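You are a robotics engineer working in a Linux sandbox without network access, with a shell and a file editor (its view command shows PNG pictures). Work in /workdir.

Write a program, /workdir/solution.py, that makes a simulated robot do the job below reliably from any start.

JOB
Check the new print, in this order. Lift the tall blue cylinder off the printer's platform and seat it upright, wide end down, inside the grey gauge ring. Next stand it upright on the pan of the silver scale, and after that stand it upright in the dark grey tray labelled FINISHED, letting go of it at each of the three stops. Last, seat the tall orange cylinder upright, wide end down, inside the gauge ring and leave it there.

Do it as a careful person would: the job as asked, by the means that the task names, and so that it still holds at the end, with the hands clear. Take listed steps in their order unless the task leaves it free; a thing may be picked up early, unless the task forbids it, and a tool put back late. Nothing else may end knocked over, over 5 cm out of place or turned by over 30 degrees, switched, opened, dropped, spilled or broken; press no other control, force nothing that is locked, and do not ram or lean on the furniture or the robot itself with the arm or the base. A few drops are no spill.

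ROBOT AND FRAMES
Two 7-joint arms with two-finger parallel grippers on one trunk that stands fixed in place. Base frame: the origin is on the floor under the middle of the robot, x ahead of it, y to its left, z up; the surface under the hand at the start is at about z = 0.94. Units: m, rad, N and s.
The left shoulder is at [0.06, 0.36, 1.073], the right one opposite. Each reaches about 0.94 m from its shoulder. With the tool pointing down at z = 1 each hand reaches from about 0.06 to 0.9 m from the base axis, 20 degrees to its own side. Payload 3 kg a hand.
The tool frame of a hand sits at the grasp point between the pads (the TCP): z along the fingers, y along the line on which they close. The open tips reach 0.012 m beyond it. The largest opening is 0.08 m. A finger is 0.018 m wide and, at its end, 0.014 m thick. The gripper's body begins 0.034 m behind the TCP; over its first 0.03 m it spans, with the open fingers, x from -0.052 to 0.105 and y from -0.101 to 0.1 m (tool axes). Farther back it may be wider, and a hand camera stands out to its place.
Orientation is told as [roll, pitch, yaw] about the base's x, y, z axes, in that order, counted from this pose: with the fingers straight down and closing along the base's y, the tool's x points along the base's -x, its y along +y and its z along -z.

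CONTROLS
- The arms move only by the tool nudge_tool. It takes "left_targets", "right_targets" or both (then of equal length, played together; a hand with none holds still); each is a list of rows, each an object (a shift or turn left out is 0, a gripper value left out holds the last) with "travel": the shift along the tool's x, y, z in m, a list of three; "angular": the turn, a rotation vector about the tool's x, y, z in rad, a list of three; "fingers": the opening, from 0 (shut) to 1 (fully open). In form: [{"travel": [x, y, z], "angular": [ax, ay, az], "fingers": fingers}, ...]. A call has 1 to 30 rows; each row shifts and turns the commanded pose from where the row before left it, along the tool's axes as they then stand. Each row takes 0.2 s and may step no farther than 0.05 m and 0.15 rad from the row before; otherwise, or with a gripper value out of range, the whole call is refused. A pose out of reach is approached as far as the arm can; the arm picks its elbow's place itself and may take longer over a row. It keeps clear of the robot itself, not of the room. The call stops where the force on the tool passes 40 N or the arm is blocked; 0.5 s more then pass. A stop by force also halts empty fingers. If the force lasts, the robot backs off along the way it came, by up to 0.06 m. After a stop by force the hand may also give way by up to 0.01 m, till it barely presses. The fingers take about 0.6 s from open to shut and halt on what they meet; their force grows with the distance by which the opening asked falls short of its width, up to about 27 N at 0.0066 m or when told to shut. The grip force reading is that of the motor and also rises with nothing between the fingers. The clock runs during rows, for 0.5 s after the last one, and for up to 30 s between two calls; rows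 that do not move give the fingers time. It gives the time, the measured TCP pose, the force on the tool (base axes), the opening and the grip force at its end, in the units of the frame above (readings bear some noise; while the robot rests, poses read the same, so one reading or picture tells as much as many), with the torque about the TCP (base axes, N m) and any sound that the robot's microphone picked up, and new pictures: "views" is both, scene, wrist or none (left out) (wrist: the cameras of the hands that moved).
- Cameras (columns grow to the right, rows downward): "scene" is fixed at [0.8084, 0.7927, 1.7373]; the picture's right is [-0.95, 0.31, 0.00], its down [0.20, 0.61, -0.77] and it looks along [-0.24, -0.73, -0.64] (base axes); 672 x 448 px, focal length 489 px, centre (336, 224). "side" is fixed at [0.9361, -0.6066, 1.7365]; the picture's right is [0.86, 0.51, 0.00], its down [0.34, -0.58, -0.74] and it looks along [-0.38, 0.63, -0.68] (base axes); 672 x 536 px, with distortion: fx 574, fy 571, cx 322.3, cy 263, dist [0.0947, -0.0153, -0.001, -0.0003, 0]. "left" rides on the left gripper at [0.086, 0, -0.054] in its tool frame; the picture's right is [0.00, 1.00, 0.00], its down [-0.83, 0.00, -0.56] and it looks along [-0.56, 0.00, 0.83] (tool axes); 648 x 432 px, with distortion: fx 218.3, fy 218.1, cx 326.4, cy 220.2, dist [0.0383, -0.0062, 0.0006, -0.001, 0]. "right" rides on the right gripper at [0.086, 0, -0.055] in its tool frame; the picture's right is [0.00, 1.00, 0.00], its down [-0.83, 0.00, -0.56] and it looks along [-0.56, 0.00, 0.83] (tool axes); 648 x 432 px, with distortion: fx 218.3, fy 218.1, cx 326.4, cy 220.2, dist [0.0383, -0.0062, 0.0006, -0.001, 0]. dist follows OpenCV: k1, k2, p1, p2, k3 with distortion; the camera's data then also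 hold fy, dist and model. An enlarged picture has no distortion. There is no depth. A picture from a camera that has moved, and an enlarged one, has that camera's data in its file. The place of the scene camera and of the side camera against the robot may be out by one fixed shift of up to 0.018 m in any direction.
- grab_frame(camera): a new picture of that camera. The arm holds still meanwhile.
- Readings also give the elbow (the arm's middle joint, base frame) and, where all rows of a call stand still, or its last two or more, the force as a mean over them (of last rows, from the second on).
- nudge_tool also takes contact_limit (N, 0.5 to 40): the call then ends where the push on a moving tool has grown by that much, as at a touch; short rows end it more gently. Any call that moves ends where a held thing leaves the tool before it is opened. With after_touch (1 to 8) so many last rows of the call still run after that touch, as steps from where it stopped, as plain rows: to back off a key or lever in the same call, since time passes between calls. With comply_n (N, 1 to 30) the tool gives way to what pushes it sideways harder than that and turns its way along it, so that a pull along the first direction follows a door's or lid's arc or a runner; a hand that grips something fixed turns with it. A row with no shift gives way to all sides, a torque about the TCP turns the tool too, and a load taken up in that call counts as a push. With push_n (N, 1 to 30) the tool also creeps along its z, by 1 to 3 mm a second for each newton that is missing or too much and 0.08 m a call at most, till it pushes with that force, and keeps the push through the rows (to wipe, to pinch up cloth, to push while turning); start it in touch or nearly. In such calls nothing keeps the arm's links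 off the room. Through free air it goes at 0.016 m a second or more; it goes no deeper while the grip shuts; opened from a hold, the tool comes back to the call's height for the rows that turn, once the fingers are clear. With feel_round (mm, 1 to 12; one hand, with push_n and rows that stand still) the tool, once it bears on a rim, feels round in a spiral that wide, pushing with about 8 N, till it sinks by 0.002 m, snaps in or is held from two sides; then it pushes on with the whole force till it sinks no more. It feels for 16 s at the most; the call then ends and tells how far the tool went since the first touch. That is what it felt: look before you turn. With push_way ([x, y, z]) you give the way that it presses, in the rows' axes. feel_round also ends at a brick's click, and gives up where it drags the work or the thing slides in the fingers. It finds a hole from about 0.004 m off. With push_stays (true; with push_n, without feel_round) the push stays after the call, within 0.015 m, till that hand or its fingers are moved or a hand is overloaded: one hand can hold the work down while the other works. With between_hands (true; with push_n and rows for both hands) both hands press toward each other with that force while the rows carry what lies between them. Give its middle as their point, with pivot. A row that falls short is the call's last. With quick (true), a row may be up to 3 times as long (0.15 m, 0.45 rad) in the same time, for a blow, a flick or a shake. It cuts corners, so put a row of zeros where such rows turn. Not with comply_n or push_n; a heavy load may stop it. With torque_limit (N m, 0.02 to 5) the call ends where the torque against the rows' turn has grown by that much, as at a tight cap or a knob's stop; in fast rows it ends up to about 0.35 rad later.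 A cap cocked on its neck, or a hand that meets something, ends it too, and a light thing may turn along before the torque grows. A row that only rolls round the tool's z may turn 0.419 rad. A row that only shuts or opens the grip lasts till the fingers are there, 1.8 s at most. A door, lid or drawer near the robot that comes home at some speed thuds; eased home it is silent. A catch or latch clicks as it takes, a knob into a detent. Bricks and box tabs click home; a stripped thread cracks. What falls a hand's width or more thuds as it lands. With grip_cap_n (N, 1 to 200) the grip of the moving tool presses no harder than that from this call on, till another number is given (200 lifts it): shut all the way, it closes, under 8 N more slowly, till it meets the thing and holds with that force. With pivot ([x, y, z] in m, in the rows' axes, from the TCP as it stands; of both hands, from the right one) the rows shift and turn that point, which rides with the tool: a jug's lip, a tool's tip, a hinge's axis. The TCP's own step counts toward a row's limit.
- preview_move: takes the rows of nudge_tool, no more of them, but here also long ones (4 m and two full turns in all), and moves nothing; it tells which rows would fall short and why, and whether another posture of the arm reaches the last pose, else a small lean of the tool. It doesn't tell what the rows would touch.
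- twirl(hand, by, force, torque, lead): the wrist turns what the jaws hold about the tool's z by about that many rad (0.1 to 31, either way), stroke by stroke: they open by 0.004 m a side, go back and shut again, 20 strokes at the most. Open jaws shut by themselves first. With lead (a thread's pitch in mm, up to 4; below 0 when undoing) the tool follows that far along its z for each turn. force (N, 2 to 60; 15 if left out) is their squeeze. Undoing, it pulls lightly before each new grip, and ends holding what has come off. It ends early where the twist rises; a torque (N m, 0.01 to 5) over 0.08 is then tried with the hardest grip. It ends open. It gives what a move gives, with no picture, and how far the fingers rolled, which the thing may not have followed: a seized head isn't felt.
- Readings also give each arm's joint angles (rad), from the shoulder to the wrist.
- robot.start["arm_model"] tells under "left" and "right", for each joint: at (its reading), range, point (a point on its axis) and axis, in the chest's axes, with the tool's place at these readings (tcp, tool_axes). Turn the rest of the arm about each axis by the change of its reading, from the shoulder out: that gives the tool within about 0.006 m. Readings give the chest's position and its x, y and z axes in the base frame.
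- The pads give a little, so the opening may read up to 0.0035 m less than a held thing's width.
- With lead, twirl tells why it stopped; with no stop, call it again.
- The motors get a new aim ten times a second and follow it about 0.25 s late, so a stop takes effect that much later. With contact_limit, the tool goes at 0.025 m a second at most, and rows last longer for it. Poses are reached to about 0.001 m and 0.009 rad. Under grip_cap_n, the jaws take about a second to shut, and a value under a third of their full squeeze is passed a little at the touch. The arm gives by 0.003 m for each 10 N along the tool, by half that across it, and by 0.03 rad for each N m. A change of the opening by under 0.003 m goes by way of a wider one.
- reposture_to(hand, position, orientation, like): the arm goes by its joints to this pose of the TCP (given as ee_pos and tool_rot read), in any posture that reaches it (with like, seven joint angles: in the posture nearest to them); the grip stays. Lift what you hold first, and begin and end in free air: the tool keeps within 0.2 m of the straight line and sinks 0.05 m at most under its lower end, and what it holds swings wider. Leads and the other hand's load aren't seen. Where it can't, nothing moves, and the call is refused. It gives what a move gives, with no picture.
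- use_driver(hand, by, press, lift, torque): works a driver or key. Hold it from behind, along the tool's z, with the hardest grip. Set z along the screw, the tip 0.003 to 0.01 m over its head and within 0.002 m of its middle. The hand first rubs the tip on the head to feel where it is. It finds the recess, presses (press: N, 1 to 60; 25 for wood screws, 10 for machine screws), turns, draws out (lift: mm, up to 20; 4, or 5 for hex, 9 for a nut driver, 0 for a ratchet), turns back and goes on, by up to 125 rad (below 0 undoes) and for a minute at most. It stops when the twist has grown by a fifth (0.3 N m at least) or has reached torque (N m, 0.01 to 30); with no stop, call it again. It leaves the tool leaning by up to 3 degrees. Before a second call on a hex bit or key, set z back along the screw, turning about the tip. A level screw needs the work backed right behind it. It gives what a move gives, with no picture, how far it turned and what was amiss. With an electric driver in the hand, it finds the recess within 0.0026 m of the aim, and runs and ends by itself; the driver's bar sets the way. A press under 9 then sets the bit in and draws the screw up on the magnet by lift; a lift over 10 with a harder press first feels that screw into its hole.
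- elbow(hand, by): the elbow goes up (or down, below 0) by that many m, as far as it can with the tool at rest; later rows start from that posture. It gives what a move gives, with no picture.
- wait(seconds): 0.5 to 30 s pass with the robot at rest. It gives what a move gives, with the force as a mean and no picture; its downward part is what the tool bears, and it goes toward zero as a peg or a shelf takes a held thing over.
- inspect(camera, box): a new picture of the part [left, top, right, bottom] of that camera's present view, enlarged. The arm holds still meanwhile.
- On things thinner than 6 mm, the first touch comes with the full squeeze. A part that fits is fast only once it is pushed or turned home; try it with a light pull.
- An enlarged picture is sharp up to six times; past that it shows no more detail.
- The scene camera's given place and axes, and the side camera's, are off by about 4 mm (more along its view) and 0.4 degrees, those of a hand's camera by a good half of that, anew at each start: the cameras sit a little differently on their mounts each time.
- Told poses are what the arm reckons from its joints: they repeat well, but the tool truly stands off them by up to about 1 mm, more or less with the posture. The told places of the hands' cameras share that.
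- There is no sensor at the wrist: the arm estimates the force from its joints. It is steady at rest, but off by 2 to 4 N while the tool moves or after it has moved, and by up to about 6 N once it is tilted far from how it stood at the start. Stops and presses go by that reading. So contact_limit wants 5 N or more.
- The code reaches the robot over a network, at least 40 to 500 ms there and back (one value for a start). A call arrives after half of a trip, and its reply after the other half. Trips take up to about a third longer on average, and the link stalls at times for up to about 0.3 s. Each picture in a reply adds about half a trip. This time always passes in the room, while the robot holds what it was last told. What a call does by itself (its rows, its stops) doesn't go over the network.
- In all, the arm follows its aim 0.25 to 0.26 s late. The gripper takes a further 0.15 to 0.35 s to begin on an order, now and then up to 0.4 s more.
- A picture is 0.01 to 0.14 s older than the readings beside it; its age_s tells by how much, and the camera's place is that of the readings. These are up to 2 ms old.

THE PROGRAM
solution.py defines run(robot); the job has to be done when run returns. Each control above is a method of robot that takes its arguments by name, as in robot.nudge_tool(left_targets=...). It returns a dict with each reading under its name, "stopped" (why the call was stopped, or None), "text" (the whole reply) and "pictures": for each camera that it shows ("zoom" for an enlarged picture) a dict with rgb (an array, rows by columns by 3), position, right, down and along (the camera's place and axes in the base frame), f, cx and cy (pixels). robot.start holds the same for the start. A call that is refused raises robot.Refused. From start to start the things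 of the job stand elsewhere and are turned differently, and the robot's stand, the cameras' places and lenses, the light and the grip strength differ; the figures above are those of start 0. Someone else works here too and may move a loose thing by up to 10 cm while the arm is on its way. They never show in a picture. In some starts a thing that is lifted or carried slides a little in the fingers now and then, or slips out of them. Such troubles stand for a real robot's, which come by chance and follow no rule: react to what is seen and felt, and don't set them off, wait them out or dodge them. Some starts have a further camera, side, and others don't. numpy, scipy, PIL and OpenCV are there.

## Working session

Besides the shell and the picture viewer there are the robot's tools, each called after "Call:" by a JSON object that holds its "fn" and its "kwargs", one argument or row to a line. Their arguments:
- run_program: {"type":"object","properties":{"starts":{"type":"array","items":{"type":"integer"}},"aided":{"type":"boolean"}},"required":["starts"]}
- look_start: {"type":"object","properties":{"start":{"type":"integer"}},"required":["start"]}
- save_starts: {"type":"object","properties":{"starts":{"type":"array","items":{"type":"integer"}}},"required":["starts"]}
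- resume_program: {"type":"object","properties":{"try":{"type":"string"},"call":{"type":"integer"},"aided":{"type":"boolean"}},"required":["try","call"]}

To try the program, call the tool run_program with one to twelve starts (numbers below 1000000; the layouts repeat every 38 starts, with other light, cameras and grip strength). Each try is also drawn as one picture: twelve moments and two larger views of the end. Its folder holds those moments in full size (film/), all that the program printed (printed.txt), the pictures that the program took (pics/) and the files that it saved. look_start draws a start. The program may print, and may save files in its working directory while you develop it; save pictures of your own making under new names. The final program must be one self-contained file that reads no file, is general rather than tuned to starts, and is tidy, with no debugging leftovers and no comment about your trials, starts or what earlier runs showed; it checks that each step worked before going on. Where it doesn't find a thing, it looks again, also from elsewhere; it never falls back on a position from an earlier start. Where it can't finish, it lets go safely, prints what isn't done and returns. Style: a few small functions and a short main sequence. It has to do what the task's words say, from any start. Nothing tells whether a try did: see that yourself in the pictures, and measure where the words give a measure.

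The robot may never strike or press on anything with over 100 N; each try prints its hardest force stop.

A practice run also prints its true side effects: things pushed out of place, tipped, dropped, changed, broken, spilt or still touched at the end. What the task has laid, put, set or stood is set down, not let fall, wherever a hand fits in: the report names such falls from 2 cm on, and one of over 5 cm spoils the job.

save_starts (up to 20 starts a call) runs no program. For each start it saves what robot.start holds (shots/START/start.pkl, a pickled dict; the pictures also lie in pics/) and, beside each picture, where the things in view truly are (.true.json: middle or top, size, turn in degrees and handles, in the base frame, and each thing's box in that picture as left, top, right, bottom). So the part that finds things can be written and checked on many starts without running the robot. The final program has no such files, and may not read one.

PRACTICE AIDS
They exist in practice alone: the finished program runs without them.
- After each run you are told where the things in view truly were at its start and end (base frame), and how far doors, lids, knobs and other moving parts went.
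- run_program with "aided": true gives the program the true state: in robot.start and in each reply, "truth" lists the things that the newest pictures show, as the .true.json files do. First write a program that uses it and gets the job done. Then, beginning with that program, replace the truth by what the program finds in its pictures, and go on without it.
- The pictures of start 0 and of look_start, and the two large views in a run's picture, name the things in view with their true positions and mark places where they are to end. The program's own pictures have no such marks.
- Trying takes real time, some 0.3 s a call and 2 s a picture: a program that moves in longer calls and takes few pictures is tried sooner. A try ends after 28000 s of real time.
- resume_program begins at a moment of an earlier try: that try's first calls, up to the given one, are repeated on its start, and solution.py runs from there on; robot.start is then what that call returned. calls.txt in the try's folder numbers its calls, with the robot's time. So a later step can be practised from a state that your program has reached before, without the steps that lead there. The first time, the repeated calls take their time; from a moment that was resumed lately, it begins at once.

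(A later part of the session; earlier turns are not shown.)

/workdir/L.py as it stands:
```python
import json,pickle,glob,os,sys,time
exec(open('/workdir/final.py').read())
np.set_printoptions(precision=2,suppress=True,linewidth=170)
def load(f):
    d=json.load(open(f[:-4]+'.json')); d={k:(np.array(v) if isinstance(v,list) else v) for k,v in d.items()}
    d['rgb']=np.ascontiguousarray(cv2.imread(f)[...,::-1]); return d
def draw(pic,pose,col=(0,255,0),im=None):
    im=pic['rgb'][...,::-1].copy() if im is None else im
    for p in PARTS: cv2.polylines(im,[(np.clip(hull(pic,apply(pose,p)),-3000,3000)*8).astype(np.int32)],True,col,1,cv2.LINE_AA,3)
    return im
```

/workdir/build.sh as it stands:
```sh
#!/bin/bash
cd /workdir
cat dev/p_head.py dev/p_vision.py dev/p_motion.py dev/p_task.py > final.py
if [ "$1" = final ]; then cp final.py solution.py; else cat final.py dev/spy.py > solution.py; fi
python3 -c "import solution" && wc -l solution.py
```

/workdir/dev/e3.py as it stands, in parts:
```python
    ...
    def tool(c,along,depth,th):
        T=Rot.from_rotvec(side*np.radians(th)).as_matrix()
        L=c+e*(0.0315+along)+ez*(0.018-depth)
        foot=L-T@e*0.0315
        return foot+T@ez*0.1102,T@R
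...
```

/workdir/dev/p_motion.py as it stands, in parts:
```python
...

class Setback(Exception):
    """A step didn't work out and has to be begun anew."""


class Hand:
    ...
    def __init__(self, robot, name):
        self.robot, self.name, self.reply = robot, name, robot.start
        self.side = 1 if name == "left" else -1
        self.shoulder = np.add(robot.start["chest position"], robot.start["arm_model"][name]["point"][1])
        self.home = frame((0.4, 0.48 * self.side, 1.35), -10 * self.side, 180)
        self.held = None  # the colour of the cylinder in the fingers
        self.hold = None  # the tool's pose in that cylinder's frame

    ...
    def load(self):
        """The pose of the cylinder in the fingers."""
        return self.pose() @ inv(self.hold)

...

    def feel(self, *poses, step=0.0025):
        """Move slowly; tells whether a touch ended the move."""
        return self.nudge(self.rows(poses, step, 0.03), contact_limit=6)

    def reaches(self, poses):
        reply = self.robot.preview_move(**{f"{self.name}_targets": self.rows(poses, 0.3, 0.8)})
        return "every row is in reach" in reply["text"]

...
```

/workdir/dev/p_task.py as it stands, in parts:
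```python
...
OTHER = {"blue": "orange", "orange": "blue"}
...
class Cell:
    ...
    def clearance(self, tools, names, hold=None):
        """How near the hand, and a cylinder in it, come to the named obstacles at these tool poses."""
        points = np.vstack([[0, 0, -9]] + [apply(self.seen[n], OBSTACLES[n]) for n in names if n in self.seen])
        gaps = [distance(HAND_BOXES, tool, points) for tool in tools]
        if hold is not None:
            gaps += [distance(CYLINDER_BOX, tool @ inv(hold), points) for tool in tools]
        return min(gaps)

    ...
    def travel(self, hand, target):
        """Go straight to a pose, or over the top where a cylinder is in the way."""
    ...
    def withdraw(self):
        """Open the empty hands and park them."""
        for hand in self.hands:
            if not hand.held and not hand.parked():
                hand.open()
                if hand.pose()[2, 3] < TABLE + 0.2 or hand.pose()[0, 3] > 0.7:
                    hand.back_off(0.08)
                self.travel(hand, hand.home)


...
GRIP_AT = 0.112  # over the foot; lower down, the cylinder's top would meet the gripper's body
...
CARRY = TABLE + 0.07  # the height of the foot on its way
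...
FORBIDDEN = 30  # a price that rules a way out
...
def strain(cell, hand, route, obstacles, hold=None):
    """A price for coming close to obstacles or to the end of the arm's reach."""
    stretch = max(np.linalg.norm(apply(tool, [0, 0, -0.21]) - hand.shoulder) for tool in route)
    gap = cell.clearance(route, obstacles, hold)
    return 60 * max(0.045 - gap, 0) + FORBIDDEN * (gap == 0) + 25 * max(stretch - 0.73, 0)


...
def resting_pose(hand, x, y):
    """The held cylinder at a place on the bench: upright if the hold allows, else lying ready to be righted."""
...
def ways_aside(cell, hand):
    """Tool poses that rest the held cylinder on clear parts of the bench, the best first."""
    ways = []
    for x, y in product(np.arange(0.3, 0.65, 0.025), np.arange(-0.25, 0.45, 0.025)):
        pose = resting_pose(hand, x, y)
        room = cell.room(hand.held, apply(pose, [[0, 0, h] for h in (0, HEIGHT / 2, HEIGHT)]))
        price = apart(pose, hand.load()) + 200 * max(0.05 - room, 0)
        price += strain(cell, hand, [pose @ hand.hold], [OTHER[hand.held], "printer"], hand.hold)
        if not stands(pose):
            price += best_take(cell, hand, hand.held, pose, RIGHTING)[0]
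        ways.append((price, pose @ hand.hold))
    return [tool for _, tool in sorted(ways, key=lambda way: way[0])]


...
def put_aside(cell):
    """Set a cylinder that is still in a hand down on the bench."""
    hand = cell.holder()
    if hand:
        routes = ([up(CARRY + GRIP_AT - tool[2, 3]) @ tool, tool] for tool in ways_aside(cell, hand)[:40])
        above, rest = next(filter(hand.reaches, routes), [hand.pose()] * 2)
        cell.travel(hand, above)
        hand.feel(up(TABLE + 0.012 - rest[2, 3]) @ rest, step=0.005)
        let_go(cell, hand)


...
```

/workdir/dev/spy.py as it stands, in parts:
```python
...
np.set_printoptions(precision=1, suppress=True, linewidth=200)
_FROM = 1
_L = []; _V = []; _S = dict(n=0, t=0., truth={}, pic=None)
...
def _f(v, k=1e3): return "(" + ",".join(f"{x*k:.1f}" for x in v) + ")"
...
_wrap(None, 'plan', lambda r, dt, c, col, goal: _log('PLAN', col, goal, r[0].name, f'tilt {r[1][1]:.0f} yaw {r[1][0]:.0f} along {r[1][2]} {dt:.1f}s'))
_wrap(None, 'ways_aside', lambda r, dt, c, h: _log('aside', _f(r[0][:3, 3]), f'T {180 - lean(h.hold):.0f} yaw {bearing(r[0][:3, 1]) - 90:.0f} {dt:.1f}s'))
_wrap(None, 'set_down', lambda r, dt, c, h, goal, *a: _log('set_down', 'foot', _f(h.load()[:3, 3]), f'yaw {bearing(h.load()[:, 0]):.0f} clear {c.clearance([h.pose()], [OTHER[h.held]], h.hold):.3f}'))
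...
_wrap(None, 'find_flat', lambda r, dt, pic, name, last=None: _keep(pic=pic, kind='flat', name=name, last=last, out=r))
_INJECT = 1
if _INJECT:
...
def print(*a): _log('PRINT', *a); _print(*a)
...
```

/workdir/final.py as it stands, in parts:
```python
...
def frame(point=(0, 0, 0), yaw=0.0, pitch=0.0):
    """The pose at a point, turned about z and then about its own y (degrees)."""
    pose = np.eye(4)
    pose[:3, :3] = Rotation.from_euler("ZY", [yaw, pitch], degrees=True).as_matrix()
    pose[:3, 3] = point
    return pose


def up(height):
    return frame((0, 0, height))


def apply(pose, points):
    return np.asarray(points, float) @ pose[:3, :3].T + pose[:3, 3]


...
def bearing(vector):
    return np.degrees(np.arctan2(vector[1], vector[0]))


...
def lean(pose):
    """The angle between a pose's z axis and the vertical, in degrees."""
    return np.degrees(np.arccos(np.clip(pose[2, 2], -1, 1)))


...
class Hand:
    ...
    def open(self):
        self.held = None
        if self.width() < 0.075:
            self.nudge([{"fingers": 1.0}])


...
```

Call:
{"fn": "run_program", "kwargs": {
  "starts": [22,25,26],
  "aided": true
}}

```text
start 22: the program ran to its end; ended at 81 s after 57 calls; force stops 0; side effects: blue cylinder tipped; blue cylinder was dropped, not set down; picture: runs/030_start22/film.png
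truly, at the start (base frame, m): cylinder middle [0.96, -0.267, 1.113], turned 90.0 degrees; gauge ring top [0.63, -0.08, 0.946], turned 90.0 degrees; bench scale pan top [0.512, -0.25, 0.958], turned 90.0 degrees; finished tray top [0.624, 0.182, 0.944], turned -99.0 degrees; cylinder middle [0.468, 0.283, 1.009], turned -19.0 degrees; bench scale middle [0.53, -0.25, 0.949], turned 90.0 degrees; bench scale tare button middle [0.616, -0.195, 0.959], slid to -0.0 (shut 0.0, open 0.002); finished tray middle [0.624, 0.182, 0.957], turned -99.0 degrees; gauge ring middle [0.63, -0.08, 0.952], turned 90.0 degrees; cube with shifted layers middle [0.781, 0.227, 0.952], turned 136.0 degrees; glue stick cap middle [0.89, 0.235, 1.022], turned -100.0 degrees; glue stick middle [0.89, 0.235, 0.982], turned -100.0 degrees
truly, at the end (base frame, m): cylinder middle [0.83, -0.257, 0.964], turned -145.0 degrees; gauge ring top [0.63, -0.08, 0.946], turned 90.0 degrees; bench scale pan top [0.512, -0.25, 0.958], turned 90.0 degrees; finished tray top [0.624, 0.182, 0.944], turned -99.0 degrees; cylinder middle [0.468, 0.283, 1.009], turned -19.0 degrees
truly, parts that move: bench scale tare button slides from 0 (shut) to 2 (open) mm: -0 at the start, -0 to -0 on the way, -0 at the end; print head slides from -5 (shut) to 125 (open) mm: -0 at the start, -0 to -0 on the way, -0 at the end; print platform slides from 0 (shut) to 160 (open) mm: 0 at the start, 0 to 0 on the way, 0 at the end; upright cable chain slides from -2 (shut) to 168 (open) mm: 0 at the start, 0 to 0.1 on the way, 0.1 at the end; printer gantry slides from 0 (shut) to 168 (open) mm: 0 at the start, 0 to 0.1 on the way, 0.1 at the end; printer stop key slides from 0 (shut) to 3 (open) mm: -0 at the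 start, -0 to -0 on the way, -0 at the end; printer heat key slides from 0 (shut) to 3 (open) mm: -0 at the start, -0 to -0 on the way, -0 at the end; printer park key slides from 0 (shut) to 3 (open) mm: -0 at the start, -0 to -0 on the way, -0 at the end
Setback: injected drop.
Setback: no hand can bring the blue cylinder to the ring.
Setback: no hand can bring the blue cylinder to the ring.
Setback: no hand can bring the blue cylinder to the ring.
Setback: no hand can bring the blue cylinder to the ring.
Setback: no hand can bring the blue cylinder to the ring.
Setback: no hand can bring the blue cylinder to the ring.
Setback: no hand can bring the blue cylinder to the ring.
Setback: no hand can bring the blue cylinder to the ring.
Setback: no hand can bring the blue cylinder to the ring.
Setback: no hand can bring the blue cylinder to the ring.
Setback: no hand can bring the blue cylinder to the ring.
Not done: the blue cylinder to the ring.
Not done: the blue cylinder to the scale.
Not done: the blue cylinder to the tray.
Not done: the orange cylinder to the ring.

start 25: the program ran to its end; ended at 170 s after 100 calls; force stops 0; side effects: none; picture: runs/030_start25/film.png
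truly, at the start (base frame, m): cylinder middle [0.91, -0.267, 1.113], turned 90.0 degrees; gauge ring top [0.58, -0.08, 0.946], turned 90.0 degrees; bench scale pan top [0.462, -0.25, 0.958], turned 90.0 degrees; finished tray top [0.564, 0.255, 0.944], turned -61.0 degrees; cylinder middle [0.278, 0.104, 1.009], turned 89.0 degrees; finished tray middle [0.564, 0.255, 0.957], turned -61.0 degrees; bench scale tare button middle [0.566, -0.195, 0.959], slid to -0.0 (shut 0.0, open 0.002); bench scale middle [0.48, -0.25, 0.949], turned 90.0 degrees; cube with shifted layers middle [0.731, 0.227, 0.952], turned 136.0 degrees; gauge ring middle [0.58, -0.08, 0.952], turned 90.0 degrees; glue stick cap middle [0.84, 0.235, 1.022], turned -100.0 degrees; glue stick middle [0.84, 0.235, 0.982], turned -100.0 degrees
truly, at the end (base frame, m): cylinder middle [0.347, -0.126, 1.009], turned -44.0 degrees; gauge ring top [0.579, -0.074, 0.946], turned 90.0 degrees; bench scale pan top [0.461, -0.251, 0.958], turned 90.0 degrees; finished tray top [0.564, 0.255, 0.944], turned -61.0 degrees; cylinder middle [0.278, 0.104, 1.009], turned 89.0 degrees; bench scale middle [0.479, -0.251, 0.949], turned 90.0 degrees; bench scale tare button middle [0.565, -0.196, 0.959], slid to -0.0 (shut 0.0, open 0.002); gauge ring middle [0.579, -0.074, 0.952], turned 90.0 degrees; cone middle [0.583, 0.585, 0.971], turned 136.0 degrees
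truly, parts that move: bench scale tare button slides from 0 (shut) to 2 (open) mm: -0 at the start, -0 to -0 on the way, -0 at the end; print head slides from -5 (shut) to 125 (open) mm: -0 at the start, -0 to -0 on the way, -0 at the end; filament feed lever turns from 0 (shut) to 60 (open) degrees: -0 at the start, -0 to -0 on the way, -0 at the end; upright cable chain slides from -2 (shut) to 168 (open) mm: 0 at the start, 0 to 0.1 on the way, 0.1 at the end; print platform slides from 0 (shut) to 160 (open) mm: 0 at the start, 0 to 0 on the way, 0 at the end; printer gantry slides from 0 (shut) to 168 (open) mm: 0 at the start, 0 to 0.1 on the way, 0.1 at the end; printer stop key slides from 0 (shut) to 3 (open) mm: -0 at the start, -0 to -0 on the way, -0 at the end; printer heat key slides from 0 (shut) to 3 (open) mm: -0 at the start, -0 to -0 on the way, -0 at the end
Setback: injected drop.
Setback: the blue cylinder slipped out of the fingers.
Setback: the blue cylinder was lying and had to be turned first.
Setback: the blue cylinder was lying and had to be turned first.
Setback: the right hand didn't get where it should.
Setback: the right hand didn't get where it should.
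Setback: the right hand didn't get where it should.
Setback: the right hand didn't get where it should.
Setback: the right hand didn't get where it should.
Setback: the right hand didn't get where it should.
Setback: the right hand didn't get where it should.
Setback: the right hand didn't get where it should.
Setback: the right hand didn't get where it should.
Not done: the blue cylinder to the ring.
Not done: the blue cylinder to the scale.
Not done: the blue cylinder to the tray.
Not done: the orange cylinder to the ring.

start 26: the program ran to its end; ended at 251 s after 149 calls; force stops 0; side effects: none; picture: runs/030_start26/film.png
truly, at the start (base frame, m): cylinder middle [0.91, -0.167, 1.113], turned 90.0 degrees; gauge ring top [0.58, 0.02, 0.946], turned 90.0 degrees; bench scale pan top [0.462, -0.15, 0.958], turned 90.0 degrees; finished tray top [0.57, 0.269, 0.944], turned 11.0 degrees; cylinder middle [0.302, -0.008, 1.009], turned 118.0 degrees; finished tray middle [0.57, 0.269, 0.957], turned 11.0 degrees; cube with shifted layers middle [0.731, 0.327, 0.952], turned 136.0 degrees; glue stick cap middle [0.84, 0.335, 1.022], turned -100.0 degrees; bench scale middle [0.48, -0.15, 0.949], turned 90.0 degrees; bench scale tare button middle [0.566, -0.095, 0.959], slid to -0.0 (shut 0.0, open 0.002); gauge ring middle [0.58, 0.02, 0.952], turned 90.0 degrees; glue stick middle [0.84, 0.335, 0.982], turned -100.0 degrees
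truly, at the end (base frame, m): cylinder middle [0.573, 0.269, 1.013], turned 147.0 degrees; gauge ring top [0.588, 0.021, 0.946], turned 90.0 degrees; bench scale pan top [0.462, -0.15, 0.958], turned 90.0 degrees; finished tray top [0.57, 0.269, 0.944], turned 11.0 degrees; cylinder middle [0.588, 0.022, 1.015], turned 118.0 degrees
truly, parts that move: bench scale tare button slides from 0 (shut) to 2 (open) mm: -0 at the start, -0 to -0 on the way, -0 at the end; print head slides from -5 (shut) to 125 (open) mm: -0 at the start, -0 to -0 on the way, -0 at the end; print platform slides from 0 (shut) to 160 (open) mm: 0 at the start, 0 to 0 on the way, 0 at the end; upright cable chain slides from -2 (shut) to 168 (open) mm: 0 at the start, 0 to 0 on the way, 0 at the end; printer gantry slides from 0 (shut) to 168 (open) mm: 0 at the start, 0 to 0.1 on the way, 0.1 at the end; printer stop key slides from 0 (shut) to 3 (open) mm: -0 at the start, -0 to -0 on the way, -0 at the end; printer heat key slides from 0 (shut) to 3 (open) mm: -0 at the start, -0 to -0 on the way, -0 at the end; printer park key slides from 0 (shut) to 3 (open) mm: -0 at the start, -0 to -0 on the way, -0 at the end
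Setback: injected drop.
Setback: injected drop.
```

```bash
cd /workdir && cut -c1-210 runs/030_start25/log.txt | sed -n 8,60p; python3 - <<'E'
import pickle,glob
from L import *
for f in sorted(glob.glob('runs/030_start25/calls.txt')): print(open(f).read()[-900:])
E
```

```text
[20 40s] INJECT drop blue ring (655.7,-197.1,1151.1) dir 307
[21 43s] PRINT Setback: injected drop.
[25 47s] look right blue:(622.0,-158.6,968.4) lean96 err(2.1,-0.6,-3.1) truetilt 97 ring:(577.5,-77.5,964.0) err(-1.5,-3.5,0.0) orange:NONE 2.1s
[26 47s] PLAN blue ring right tilt 0 yaw -16 along 0.007 0.0s
[29 53s] look right blue:(622.1,-161.5,967.9) lean96 err(2.5,-2.5,-3.2) truetilt 97 orange:NONE 1.2s
[32 57s] look right blue:(621.0,-161.1,969.5) lean97 err(1.5,-2.1,-2.6) truetilt 97 0.9s
[33 65s]   move right (615.4,-159.3,999.4) F (-0.3,-0.1,1.3) w 0.0798  
[34 66s]   move right (615.1,-158.5,976.2) F (0.0,-0.4,1.1) w 0.0798  
[35 68s]   move right (615.1,-158.5,976.3) F (0.2,0.0,0.9) w 0.0622  
[36 70s]   move right (614.9,-159.0,1030.1) F (0.2,-0.1,-0.4) w 0.0 STOP 9 (right hand): the held thing left the tool; the commanded pose is now the measured  
[36 70s] PRINT Setback: the blue cylinder slipped out of the fingers.
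[41 77s] look right blue:(623.9,-158.0,968.0) lean96 err(3.2,0.1,-3.8) truetilt 97 ring:(580.0,-77.5,964.0) err(1.0,-3.5,0.0) orange:NONE 1.5s
[42 77s] PLAN blue ring right tilt 0 yaw -14 along 0.007 0.0s
[45 82s] look right blue:(623.4,-161.0,967.7) lean96 err(2.9,-2.1,-3.7) truetilt 97 orange:NONE 1.4s
[48 85s] look right blue:(621.8,-160.7,969.6) lean97 err(1.4,-1.9,-2.6) truetilt 97 1.1s
[49 93s]   move right (614.7,-160.6,996.0) F (0.7,-0.9,0.2) w 0.08  
[50 95s]   move right (613.7,-160.0,976.4) F (1.2,-0.3,0.6) w 0.08  
[51 96s]   move right (614.6,-159.7,976.6) F (1.4,0.8,2.0) w 0.0625  
[52 101s] aside (320.4,-283.1,971.6) T 97 yaw -71 0.7s
[55 111s]   move right (321.9,-283.7,977.1) F (0.8,0.0,1.3) w 0.0622 STOP 30 (right hand): touch; the commanded pose now lies on the row's line, as far along a 
[57 115s] PRINT Setback: the blue cylinder was lying and had to be turned first.
[61 119s] look right blue:(325.8,-289.5,969.4) lean97 err(2.1,-0.9,-3.0) truetilt 97 ring:(580.0,-77.5,964.0) err(1.0,-3.5,0.0) orange:NONE 1.6s
[62 119s] PLAN blue ring right tilt -37 yaw 109 along 0.112 0.0s
[65 125s] look right blue:(327.6,-290.9,968.9) lean96 err(3.9,-2.2,-2.9) truetilt 97 orange:NONE 0.7s
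[68 128s] look right blue:(327.5,-290.8,968.8) lean96 err(3.9,-2.1,-2.9) truetilt 97 0.8s
[69 136s]   move right (290.5,-185.9,956.6) F (0.0,0.7,2.1) w 0.08  
[70 137s]   move right (290.8,-185.7,956.7) F (0.1,-0.5,1.4) w 0.0323  
[71 142s] aside (300.0,-250.0,1052.0) T 59 yaw 25 0.2s
[72 142s]   preview right hand would fall short: row 3, 4 (row 3: joint 2, 4 at its end (1 is at the shoulder); short by 0.02 m and 0.628 rad; no clear posture reaches the last pos
[73 142s]   preview right hand would fall short: row 3, 4 (row 3: joint 2, 4 at its end (1 is at the shoulder); short by 0.012 m and 0.576 rad; no clear posture reaches the last po
[74 142s]   preview right hand would fall short: row 3, 4 (row 3: joint 2, 4 at its end (1 is at the shoulder); short by 0.005 m and 0.506 rad; another posture of the arm reaches t
[75 142s]   preview right hand would fall short: row 3, 4 (row 3: joint 2, 4 at its end (1 is at the shoulder); short by 0.003 m and 0.454 rad; another posture of the arm reaches t
[76 142s]   preview right hand would fall short: row 3, 4 (row 3: joint 2, 4 at its end (1 is at the shoulder); short by 0.006 m and 0.367 rad; another posture of the arm reaches t
[77 142s]   preview right hand would fall short: row 3, 4 (row 3: the arm would meet the robot's body; short by 0.008 m and 0.244 rad; another posture of the arm reaches the last p
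[80 151s]   move right (350.2,-124.7,1050.4) F (2.8,-0.9,-1.8) w 0.032 STOP 17 (right hand): touch; the commanded pose now lies on the row's line, as far along a 
[82 155s] PRINT Setback: the blue cylinder was lying and had to be turned first.
[84 157s] PRINT Setback: the right hand didn't get where it should.
[86 158s] PRINT Setback: the right hand didn't get where it should.
[88 160s] PRINT Setback: the right hand didn't get where it should.
[90 162s] PRINT Setback: the right hand didn't get where it should.
[92 163s] PRINT Setback: the right hand didn't get where it should.
[94 165s] PRINT Setback: the right hand didn't get where it should.
[96 167s] PRINT Setback: the right hand didn't get where it should.
[98 168s] PRINT Setback: the right hand didn't get where it should.
[100 170s] PRINT Setback: the right hand didn't get where it should.
[100 170s] PRINT Not done: the blue cylinder to the ring.
[100 170s] PRINT Not done: the blue cylinder to the scale.
[100 170s] PRINT Not done: the blue cylinder to the tray.
[100 170s] PRINT Not done: the orange cylinder to the ring.
[100 170s] END
 grab_frame
61 119.9 s inspect
62 121.5 s preview_move
63 125.3 s nudge_tool
64 125.5 s grab_frame
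65 125.8 s inspect
66 127.7 s nudge_tool
67 127.8 s grab_frame
68 128.2 s inspect
69 135.5 s nudge_tool
70 136.9 s nudge_tool
71 141.8 s nudge_tool
72 142.1 s preview_move
73 142.2 s preview_move
74 142.4 s preview_move
75 142.5 s preview_move
76 142.6 s preview_move
77 142.7 s preview_move
78 142.9 s preview_move
79 147.2 s nudge_tool
80 151.2 s nudge_tool
81 152.9 s nudge_tool
82 154.9 s nudge_tool
83 155.8 s nudge_tool
84 156.7 s nudge_tool
85 157.5 s nudge_tool
86 158.4 s nudge_tool
87 159.2 s nudge_tool
88 160.0 s nudge_tool
89 160.9 s nudge_tool
90 161.7 s nudge_tool
91 162.6 s nudge_tool
92 163.4 s nudge_tool
93 164.3 s nudge_tool
94 165.1 s nudge_tool
95 165.9 s nudge_tool
96 166.8 s nudge_tool
97 167.6 s nudge_tool
98 168.5 s nudge_tool
99 169.3 s nudge_tool
100 170.1 s nudge_tool
```

View /workdir/runs/030_start25/film.png

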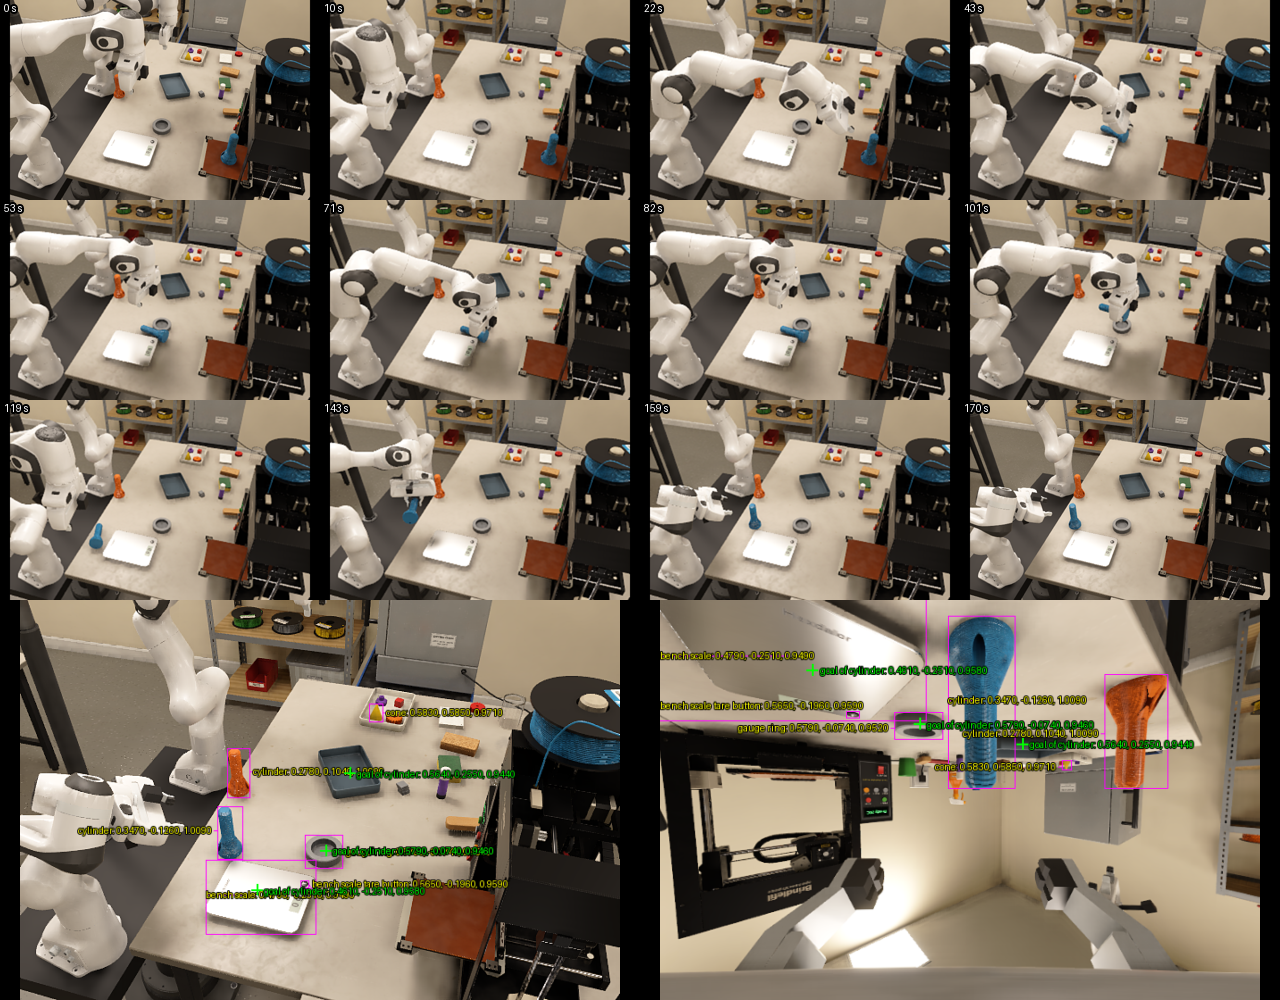

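```bash
cd /workdir && python3 - <<'E'
p='dev/p_task.py'; s=open(p).read()
def sub(a,b,n=1):
    global s
    assert a in s, a
    s=s.replace(a,b,n)
sub('''    """A price for coming close to obstacles or to the end of the arm's reach."""
    stretch = max(np.linalg.norm(apply(tool, [0, 0, -0.21]) - hand.shoulder) for tool in route)
    gap = cell.clearance(route, obstacles, hold)
    return 60 * max(0.045 - gap, 0) + FORBIDDEN * (gap == 0) + 25 * max(stretch - 0.73, 0)
''','''    """A price for coming close to obstacles, and for stretching or folding the arm too far."""
    spans = [np.linalg.norm(apply(tool, [0, 0, -0.21]) - hand.shoulder) for tool in route]
    gap = cell.clearance(route, obstacles, hold)
    return 60 * max(0.045 - gap, 0) + FORBIDDEN * (gap == 0) + 25 * max(max(spans) - 0.73, 0.26 - min(spans), 0)
''')
sub('''    """Tool poses that rest the held cylinder on clear parts of the bench, the best first."""
    ways = []
    for x, y in product(np.arange(0.3, 0.65, 0.025), np.arange(-0.25, 0.45, 0.025)):
        pose = resting_pose(hand, x, y)
''','''    """Routes (above, at rest, drawn back) to clear parts of the bench for the held cylinder, the best first."""
    ways = []
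    for offset in product(np.arange(-0.07, 0.25, 0.025), np.arange(0, 0.6, 0.025)):
        pose = resting_pose(hand, *cell.seen["scale"][:2, 3] + offset)
        rest = pose @ hand.hold
        route = [up(CARRY + GRIP_AT - rest[2, 3]) @ rest, rest, rest @ up(-0.14)]
''')
sub("price += strain(cell, hand, [pose @ hand.hold], [OTHER[hand.held], \"printer\"], hand.hold)","price += strain(cell, hand, route, [OTHER[hand.held], \"printer\"], hand.hold)")
sub('''        ways.append((price, pose @ hand.hold))
    return [tool for _, tool in sorted(ways, key=lambda way: way[0])]
''','''        ways.append((price, route))
    return [route for _, route in sorted(ways, key=lambda way: way[0])]
''')
sub('''        routes = ([up(CARRY + GRIP_AT - tool[2, 3]) @ tool, tool] for tool in ways_aside(cell, hand)[:40])
        above, rest = next(filter(hand.reaches, routes), [hand.pose()] * 2)
''','''        above, rest, _ = next(filter(hand.reaches, ways_aside(cell, hand)[:40]), [hand.pose()] * 3)
''')
sub('''                self.travel(hand, hand.home)
''','''                if hand.reaches([hand.home]):
                    self.travel(hand, hand.home)
                else:
                    hand.unfold()
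''')
open(p,'w').write(s)
p='dev/p_motion.py'; s=open(p).read()
sub('''    def feel(self''','''    def unfold(self):
        """Go home by the joints, from a posture that a straight move can't leave."""
        self.reply = self.robot.reposture_to(
            hand=self.name, position=self.home[:3, 3].tolist(), orientation=[0, 0, np.radians(HOME_YAW * self.side)],
            like=list(self.robot.start[f"{self.name}_joint angles"]))

    def feel(self''')
sub("frame((0.4, 0.48 * self.side, 1.35), -10 * self.side, 180)","frame((0.4, 0.48 * self.side, 1.35), HOME_YAW * self.side, 180)")
sub('''

class Setback''','''HOME_YAW = -10


class Setback''')
open(p,'w').write(s)
p='dev/spy.py'; s=open(p).read()
sub("_f(r[0][:3, 3]), f'T {180 - lean(h.hold):.0f} yaw {bearing(r[0][:3, 1])","_f(r[0][1][:3, 3]), f'T {180 - lean(h.hold):.0f} yaw {bearing(r[0][1][:3, 1])")
sub("_FROM = 1","_FROM = 0")
sub("_INJECT = 1","_INJECT = None")
open(p,'w').write(s)
E
./build.sh; python3 - <<'E'
import pickle
d=pickle.load(open('/workdir/shots/0/start.pkl','rb')); print([k for k in d if 'joint' in k], type(d['left_joint angles']))
E
sed -n 1,12p dev/p_motion.py
```

```text
1004 solution.py
['left_joint angles', 'right_joint angles'] <class 'list'>


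# ---------------------------------------------------------------- the hands

# Boxes (low corner, high corner) round fingers, gripper and wrist, and round a cylinder.
HAND_BOXES = np.array([[[-0.01, -0.056, -0.034], [0.01, 0.056, 0.012]],
                       [[-0.052, -0.101, -0.13], [0.105, 0.101, -0.034]],
                       [[-0.07, -0.1, -0.3], [0.15, 0.1, -0.13]]])
HAND_FRONT = np.array([*product([-0.01, 0.01], [-0.054, 0.054], [0.012]),  # fingertips and the gripper's face
                       *product([-0.052, 0.105], np.linspace(-0.1, 0.1, 9), [-0.034])])
CYLINDER_BOX = np.array([[[-FOOT_R, -FOOT_R, 0], [FOOT_R, FOOT_R, HEIGHT]]])
HOME_YAW = -10
```

Call:
{"fn": "resume_program", "kwargs": {
  "try": "030_start25",
  "call": 82,
  "aided": true
}}

```text
start 25: the program ran to its end; ended at 358 s after 121 calls; force stops 0; side effects: none; picture: runs/031_start25/film.png
truly, at the start (base frame, m): cylinder middle [0.91, -0.267, 1.113], turned 90.0 degrees; gauge ring top [0.58, -0.08, 0.946], turned 90.0 degrees; bench scale pan top [0.462, -0.25, 0.958], turned 90.0 degrees; finished tray top [0.564, 0.255, 0.944], turned -61.0 degrees; cylinder middle [0.278, 0.104, 1.009], turned 89.0 degrees; finished tray middle [0.564, 0.255, 0.957], turned -61.0 degrees; bench scale tare button middle [0.566, -0.195, 0.959], slid to -0.0 (shut 0.0, open 0.002); bench scale middle [0.48, -0.25, 0.949], turned 90.0 degrees; cube with shifted layers middle [0.731, 0.227, 0.952], turned 136.0 degrees; gauge ring middle [0.58, -0.08, 0.952], turned 90.0 degrees; glue stick cap middle [0.84, 0.235, 1.022], turned -100.0 degrees; glue stick middle [0.84, 0.235, 0.982], turned -100.0 degrees
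truly, at the end (base frame, m): cylinder middle [0.556, 0.255, 1.013], turned -23.0 degrees; gauge ring top [0.589, -0.07, 0.946], turned 90.0 degrees; bench scale pan top [0.461, -0.251, 0.958], turned 90.0 degrees; finished tray top [0.564, 0.255, 0.944], turned -61.0 degrees; cylinder middle [0.589, -0.07, 1.015], turned 54.0 degrees; cone middle [0.583, 0.585, 0.971], turned 136.0 degrees
truly, parts that move: bench scale tare button slides from 0 (shut) to 2 (open) mm: -0 at the start, -0 to -0 on the way, -0 at the end; print head slides from -5 (shut) to 125 (open) mm: -0 at the start, -0 to -0 on the way, -0 at the end; filament feed lever turns from 0 (shut) to 60 (open) degrees: -0 at the start, -0 to -0 on the way, -0 at the end; upright cable chain slides from -2 (shut) to 168 (open) mm: 0 at the start, 0 to 0.1 on the way, 0.1 at the end; print platform slides from 0 (shut) to 160 (open) mm: 0 at the start, 0 to 0 on the way, 0 at the end; printer gantry slides from 0 (shut) to 168 (open) mm: 0 at the start, 0 to 0.1 on the way, 0.1 at the end; printer stop key slides from 0 (shut) to 3 (open) mm: -0 at the start, -0 to -0 on the way, -0 at the end; printer heat key slides from 0 (shut) to 3 (open) mm: -0 at the start, -0 to -0 on the way, -0 at the end
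```

```bash
cd /workdir && grep -v "look" runs/031_start25/log.txt | head -14 | cut -c1-200; grep -c reposture runs/031_start25/calls.txt; sed -n '/^# -* planning/,$p' dev/p_task.py
```

```text
[2 156s]   preview right hand would fall short: row 1, 2 (row 1: joint 4, 6, 7 at its end (1 is at the shoulder); short by 0.193 m and 0.576 rad; another posture of the arm reache
[9 161s] PLAN blue ring right tilt 0 yaw 39 along 0.112 0.6s
[17 185s]   move right (349.7,-126.6,1050.4) F (1.4,0.0,1.5) w 0.0798  
[18 186s]   move right (349.7,-126.6,1050.4) F (1.5,0.2,1.7) w 0.032  
[23 191s] ring (582.0,-75.8,960.1)err(3.0,-1.8,-3.9)
[26 193s] hold tcp in cyl (0.8,2.7,113.3) tilt -0.2 lean 0.5 err(2.3,-1.7,-2.8) 
[27 197s]   move right (596.5,-63.7,1085.6) F (-0.7,-0.5,0.9) w 0.032  
[28 203s]   move right (586.3,-70.4,1056.4) F (1.6,-0.1,0.1) w 0.032 STOP 28 (right hand): touch; the commanded pose now lies on the row's line, as far along a 
[28 203s] set_down foot (586.6,-73.0,943.1) yaw 30 clear 0.199
[37 213s] PLAN blue scale right tilt 0 yaw 29 along 0.112 0.4s
[44 231s]   move right (587.3,-73.4,1055.6) F (0.9,-1.2,2.7) w 0.08  
[45 233s]   move right (587.2,-73.3,1055.7) F (1.2,-1.0,2.5) w 0.032  
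[51 241s] hold tcp in cyl (-0.1,2.9,113.1) tilt -0.3 lean 1.0 err(2.3,-2.3,-3.3) truetilt 1
[52 245s]   move right (458.9,-246.8,1086.6) F (0.7,-0.4,0.7) w 0.032  
1
# ---------------------------------------------------------------- planning

GRIP_AT = 0.112  # over the foot; lower down, the cylinder's top would meet the gripper's body
FOOT_GRIP = 0.007  # where a fallen cylinder is taken if its stem can't be
CARRY = TABLE + 0.07  # the height of the foot on its way
TURNS = range(-90, 91, 10)
FORBIDDEN = 30  # a price that rules a way out
RIGHTING = -37  # with this tilt the hand takes a fallen cylinder so that it can stand it up
FALLEN = 97  # the lean of a cylinder that lies on the bench

# Into the ring: the foot's far edge dips in and draws the ring round it, then the cylinder rights itself.
# Each row gives that edge's shift past the bore's wall, its depth under the rim, and the cylinder's lean.
SEATING = [(-0.006, -0.008, 12), (-0.006, 0.003, 12), (0.003, 0.003, 12), (0.005, 0.003, 0), (0.005, 0.025, 0)]


def grip(tilt, along=GRIP_AT):
    """The tool's pose on a cylinder, in the cylinder's frame."""
    return frame((0, 0, along), 0, 180 - tilt)


def place_of(goal, pose):
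    """Where the foot is to stand on a thing with that pose."""
    return apply(pose, [PAN_AT * (goal == "scale"), 0, FLOOR[goal] - RIM[goal]])


def pick_route(pose, yaw, tilt, along):
    """Tool poses for taking a cylinder that far from its foot: two to look from, the grasp, and the way out."""
    grasp = view = up(0.008 * (along == FOOT_GRIP)) @ frame(apply(pose, [0, 0, along]), yaw, 180 - tilt)
    if not stands(pose):
        view = frame(apply(pose, [0, 0, HEIGHT / 2]), yaw, 180 - tilt) @ frame((0.04, 0, -0.06))
    way_out = [up(max(0.02, CARRY + GRIP_AT - grasp[2, 3])) @ grasp]
    if on_platform(pose):
        way_out.append(frame(apply(frame(yaw=yaw), [-0.2, 0, 0])) @ way_out[0])
    return [view @ up(-0.14), view @ up(-0.06), grasp, *way_out]


def hold_after(pose, yaw, tilt, along):
    """The tool's pose in the cylinder's frame once the fingers have shut, which turns a fallen one square."""
    x, _, z = frame(yaw=-yaw)[:3, :3] @ pose[:3, 2]
    return grip(tilt + np.degrees(np.arctan2(x, z)), along)


def place_route(goal, spot, hold, side=0):
    """Tool poses for setting a cylinder down: one to look from, one above the spot, and the way down."""
    above = up(CARRY - spot[2, 3]) @ spot
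    back = 0.002 * (180 - lean(hold)) + (0.02 if goal == "ring" else 0.06)
    way = [spot @ up(0.016), spot @ up(-0.016)]
    if goal == "ring":
        rim = spot @ up(RIM[goal] - FLOOR[goal])
        way = [rim @ frame((FOOT_R + past, 0, -depth), 0, tip) @ frame((-FOOT_R, 0, 0))
               for past, depth, tip in SEATING]
    return [pose @ hold for pose in (above @ frame((-back, 0.12 * side, 0)), above, *way)]


def strain(cell, hand, route, obstacles, hold=None):
    """A price for coming close to obstacles, and for stretching or folding the arm too far."""
    spans = [np.linalg.norm(apply(tool, [0, 0, -0.21]) - hand.shoulder) for tool in route]
    gap = cell.clearance(route, obstacles, hold)
    return 60 * max(0.045 - gap, 0) + FORBIDDEN * (gap == 0) + 25 * max(max(spans) - 0.73, 0.26 - min(spans), 0)


def takes(pose, radial, tilt):
    """The yaws and places on a cylinder that suit a hand with that tilt, each after its price."""
    if stands(pose):
        return [(abs(turn) / 100, radial + turn, GRIP_AT) for turn in ([0] if on_platform(pose) else TURNS)]
    turn = wrapped(bearing(pose[:3, 2]) - radial)
    if tilt == RIGHTING:
        return [(abs(turn) / 100 + FORBIDDEN * (abs(turn) > 110), radial + turn, GRIP_AT)]
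    square = radial + wrapped(2 * turn) / 2
    skews = (0, 30, -30) if tilt == 0 or abs(turn) > 90 else ()
    return [(5, square, FOOT_GRIP)] + [(4 + abs(skew) / 30, square + skew, GRIP_AT) for skew in skews]


def best_take(cell, hand, colour, pose, tilt):
    """The price of the best way to take a cylinder at that pose, and its yaw, tilt and place on the cylinder."""
    obstacles, ways = [OTHER[colour]] + ([] if on_platform(pose) else ["printer"]), []
    for price, yaw, along in takes(pose, hand.radial(pose[:3, 3]), tilt):
        take = yaw, tilt, along
        route = pick_route(pose, *take)
        price += max(strain(cell, hand, route, obstacles),
                     strain(cell, hand, route[2:], [OTHER[colour]], hold_after(pose, *take)))
        ways.append((price + 500 * cell.intrusion(route[2]), take))
    return min(ways)


def ways_to_place(cell, hand, colour, goal, hold):
    """The price, the yaw and the side to look from for each way to set a cylinder down, the best first."""
    foot = place_of(goal, cell.seen[goal])
    radial = hand.radial(foot)
    return sorted((strain(cell, hand, place_route(goal, frame(foot, radial + turn), hold, side), [OTHER[colour]], hold)
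                   + abs(turn) / 100 + 0.05 * (side == hand.side), radial + turn, side)
                  for turn in TURNS for side in (1, -1))


def tilts(pose):
    """The hand's leans that suit a cylinder; in the printer it has to stay under the gantry."""
    if on_platform(pose):
        return (45, 50, 55, 60) if stands(pose) else ()
    return (0, 10, 20, 30, 40, 50) if stands(pose) else (RIGHTING, 0, 15)


def plan(cell, colour, goal):
    """The hand and the way to take a cylinder with it so that, if it stands, it can reach the goal."""
    start, foot, options = cell.seen[colour], place_of(goal, cell.seen[goal]), []
    for hand, tilt in product(cell.hands, tilts(start)):
        price, take = best_take(cell, hand, colour, start, tilt)
        route = pick_route(start, *take)
        if stands(start):
            putting, yaw, side = ways_to_place(cell, hand, colour, goal, grip(tilt))[0]
            price, route = price + putting, route + place_route(goal, frame(foot, yaw), grip(tilt), side)
        options.append((price + abs(tilt) / 100 + max(tilt - 45, 0) / 10, hand, take, route))
    for price, hand, take, route in sorted(options, key=lambda option: option[0]):
        if price < FORBIDDEN and hand.reaches(route):
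            return hand, take
    raise Setback(f"no hand can bring the {colour} cylinder to the {goal}")


def resting_pose(hand, x, y):
    """The held cylinder at a place on the bench: upright if the hold allows, else lying ready to be righted."""
    radial = hand.radial((x, y, 0))
    if lean(hand.hold) > 110:
        return frame((x, y, TABLE), radial)
    if hand.hold[0, 2] > 0:
        yaw, pitch = radial, FALLEN
    else:
        yaw, pitch = radial + np.copysign(100, wrapped(bearing(hand.pose()[:3, 1]) - 90 - radial)), -FALLEN
    return frame((x, y, TABLE + 0.024), yaw, pitch) @ up(-HEIGHT / 2)


def ways_aside(cell, hand):
    """Routes (above, at rest, drawn back) to clear parts of the bench for the held cylinder, the best first."""
    ways = []
    for offset in product(np.arange(-0.07, 0.25, 0.025), np.arange(0, 0.6, 0.025)):
        pose = resting_pose(hand, *cell.seen["scale"][:2, 3] + offset)
        rest = pose @ hand.hold
        route = [up(CARRY + GRIP_AT - rest[2, 3]) @ rest, rest, rest @ up(-0.14)]
        room = cell.room(hand.held, apply(pose, [[0, 0, h] for h in (0, HEIGHT / 2, HEIGHT)]))
        price = apart(pose, hand.load()) + 200 * max(0.05 - room, 0)
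        price += strain(cell, hand, route, [OTHER[hand.held], "printer"], hand.hold)
        if not stands(pose):
            price += best_take(cell, hand, hand.held, pose, RIGHTING)[0]
        ways.append((price, route))
    return [route for _, route in sorted(ways, key=lambda way: way[0])]


# ---------------------------------------------------------------- the steps

STEPS = [("blue", "ring"), ("blue", "scale"), ("blue", "tray"), ("orange", "ring")]


def pick(cell, hand, colour, take):
    """Take a cylinder, looking twice on the way in, and lift it clear."""
    for stage, (allowed, also) in enumerate(((0.04, [OTHER[colour]]), (0.012, []))):
        cell.travel(hand, pick_route(cell.seen[colour], *take)[stage])
        cell.confirm(colour, allowed, also=also, cameras=[hand.name])
    pose = cell.seen[colour]
    grasp, *way_out = pick_route(pose, *take)[2:]
    if hand.feel(grasp @ up(-0.06), grasp, step=0.005):
        if hand.short_of(grasp) > 0.012:
            raise Setback(f"the fingers met something on the way to the {colour} cylinder")
        hand.back_off(0.002)
    hand.squeeze()
    if hand.width() < STEM_R:
        raise Setback(f"the fingers missed the {colour} cylinder")
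    hand.held, hand.hold = colour, hold_after(pose, *take)
    hand.go(way_out[0], step=0.008)
    if on_platform(pose):
        hand.go(way_out[1])


def fetch(cell, colour, goal):
    """Find a cylinder and take it with the hand that suits; gives that hand."""
    cell.survey([name for name in KEEP_OUT if name == colour or name not in cell.seen], also=[goal, OTHER[colour]])
    cell.withdraw()
    hand, take = plan(cell, colour, goal)
    pick(cell, hand, colour, take)
    if not stands(cell.seen[colour]):
        put_aside(cell)
        raise Setback(f"the {colour} cylinder was lying and had to be turned first")
    return hand


def sight(cell, hand, goal, attempt):
    """Look at the goal from close by; gives the pose in which the held cylinder is to stand there."""
    ways = ways_to_place(cell, hand, hand.held, goal, hand.hold)
    ways = [way for way in ways if way[0] < ways[0][0] + 0.4]
    _, yaw, side = ways[attempt % len(ways)]
    cell.travel(hand, place_route(goal, frame(place_of(goal, cell.seen[goal]), yaw), hand.hold, side)[0])
    cell.confirm(goal, 0.04, also=[OTHER[hand.held]])
    return frame(place_of(goal, cell.measure_ring(hand) if goal == "ring" else cell.seen[goal]), yaw)


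def set_down(cell, hand, goal, spot):
    """Lower the held cylinder until it rests on the spot."""
    cell.travel(hand, place_route(goal, spot, hand.hold)[1])
    cell.measure_hold(hand)
    _, above, entry, *way = place_route(goal, spot, hand.hold)
    touched = hand.feel(above, entry, step=0.005) or hand.feel(*way)
    if not touched or abs(hand.load()[2, 3] - spot[2, 3]) > (0.006 if goal == "ring" else 0.012):
        hand.go(above, step=0.008)
        raise Setback(f"the {hand.held} cylinder didn't come to rest on the {goal}")


def let_go(cell, hand):
    cell.seen[hand.held] = hand.load()
    hand.open()
    hand.back_off(0.14)


def put_aside(cell):
    """Set a cylinder that is still in a hand down on the bench."""
    hand = cell.holder()
    if hand:
        above, rest, _ = next(filter(hand.reaches, ways_aside(cell, hand)[:40]), [hand.pose()] * 3)
        cell.travel(hand, above)
        hand.feel(up(TABLE + 0.012 - rest[2, 3]) @ rest, step=0.005)
        let_go(cell, hand)


def check(cell, colour, goal):
    """See that the cylinder stands where the goal wants it."""
    cell.survey([colour, goal])
    offset = cell.seen[colour][:3, 3] - place_of(goal, cell.seen[goal])
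    centred = np.linalg.norm(offset[:2]) < (0.014 if goal == "ring" else 0.03)
    if not (stands(cell.seen[colour]) and centred and offset[2] < 0.014):
        raise Setback(f"the {colour} cylinder doesn't stand on the {goal}")


def transfer(cell, colour, goal, attempt):
    """One try at taking a cylinder to a goal and letting go of it there; every fourth takes it anew."""
    if attempt % 4 == 3:
        put_aside(cell)
    cell.withdraw()
    hand = cell.holder() or fetch(cell, colour, goal)
    set_down(cell, hand, goal, sight(cell, hand, goal, attempt))
    let_go(cell, hand)
    check(cell, colour, goal)


def succeeds(step, cell, *arguments):
    try:
        step(cell, *arguments)
        return True
    except (Setback, cell.robot.Refused) as setback:
        print(f"Setback: {setback}.")
        return False


def accomplish(cell, colour, goal):
    return any(succeeds(transfer, cell, colour, goal, attempt) for attempt in range(12))


def run(robot):
    cell = Cell(robot)
    left = list(STEPS)
    while left and accomplish(cell, *left[0]):
        left.pop(0)
    if not left and not (succeeds(check, cell, "blue", "tray") or accomplish(cell, "blue", "tray")):
        left = [("blue", "tray")]
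    succeeds(put_aside, cell)
    succeeds(Cell.withdraw, cell)
    for colour, goal in left:
        print(f"Not done: the {colour} cylinder to the {goal}.")
```

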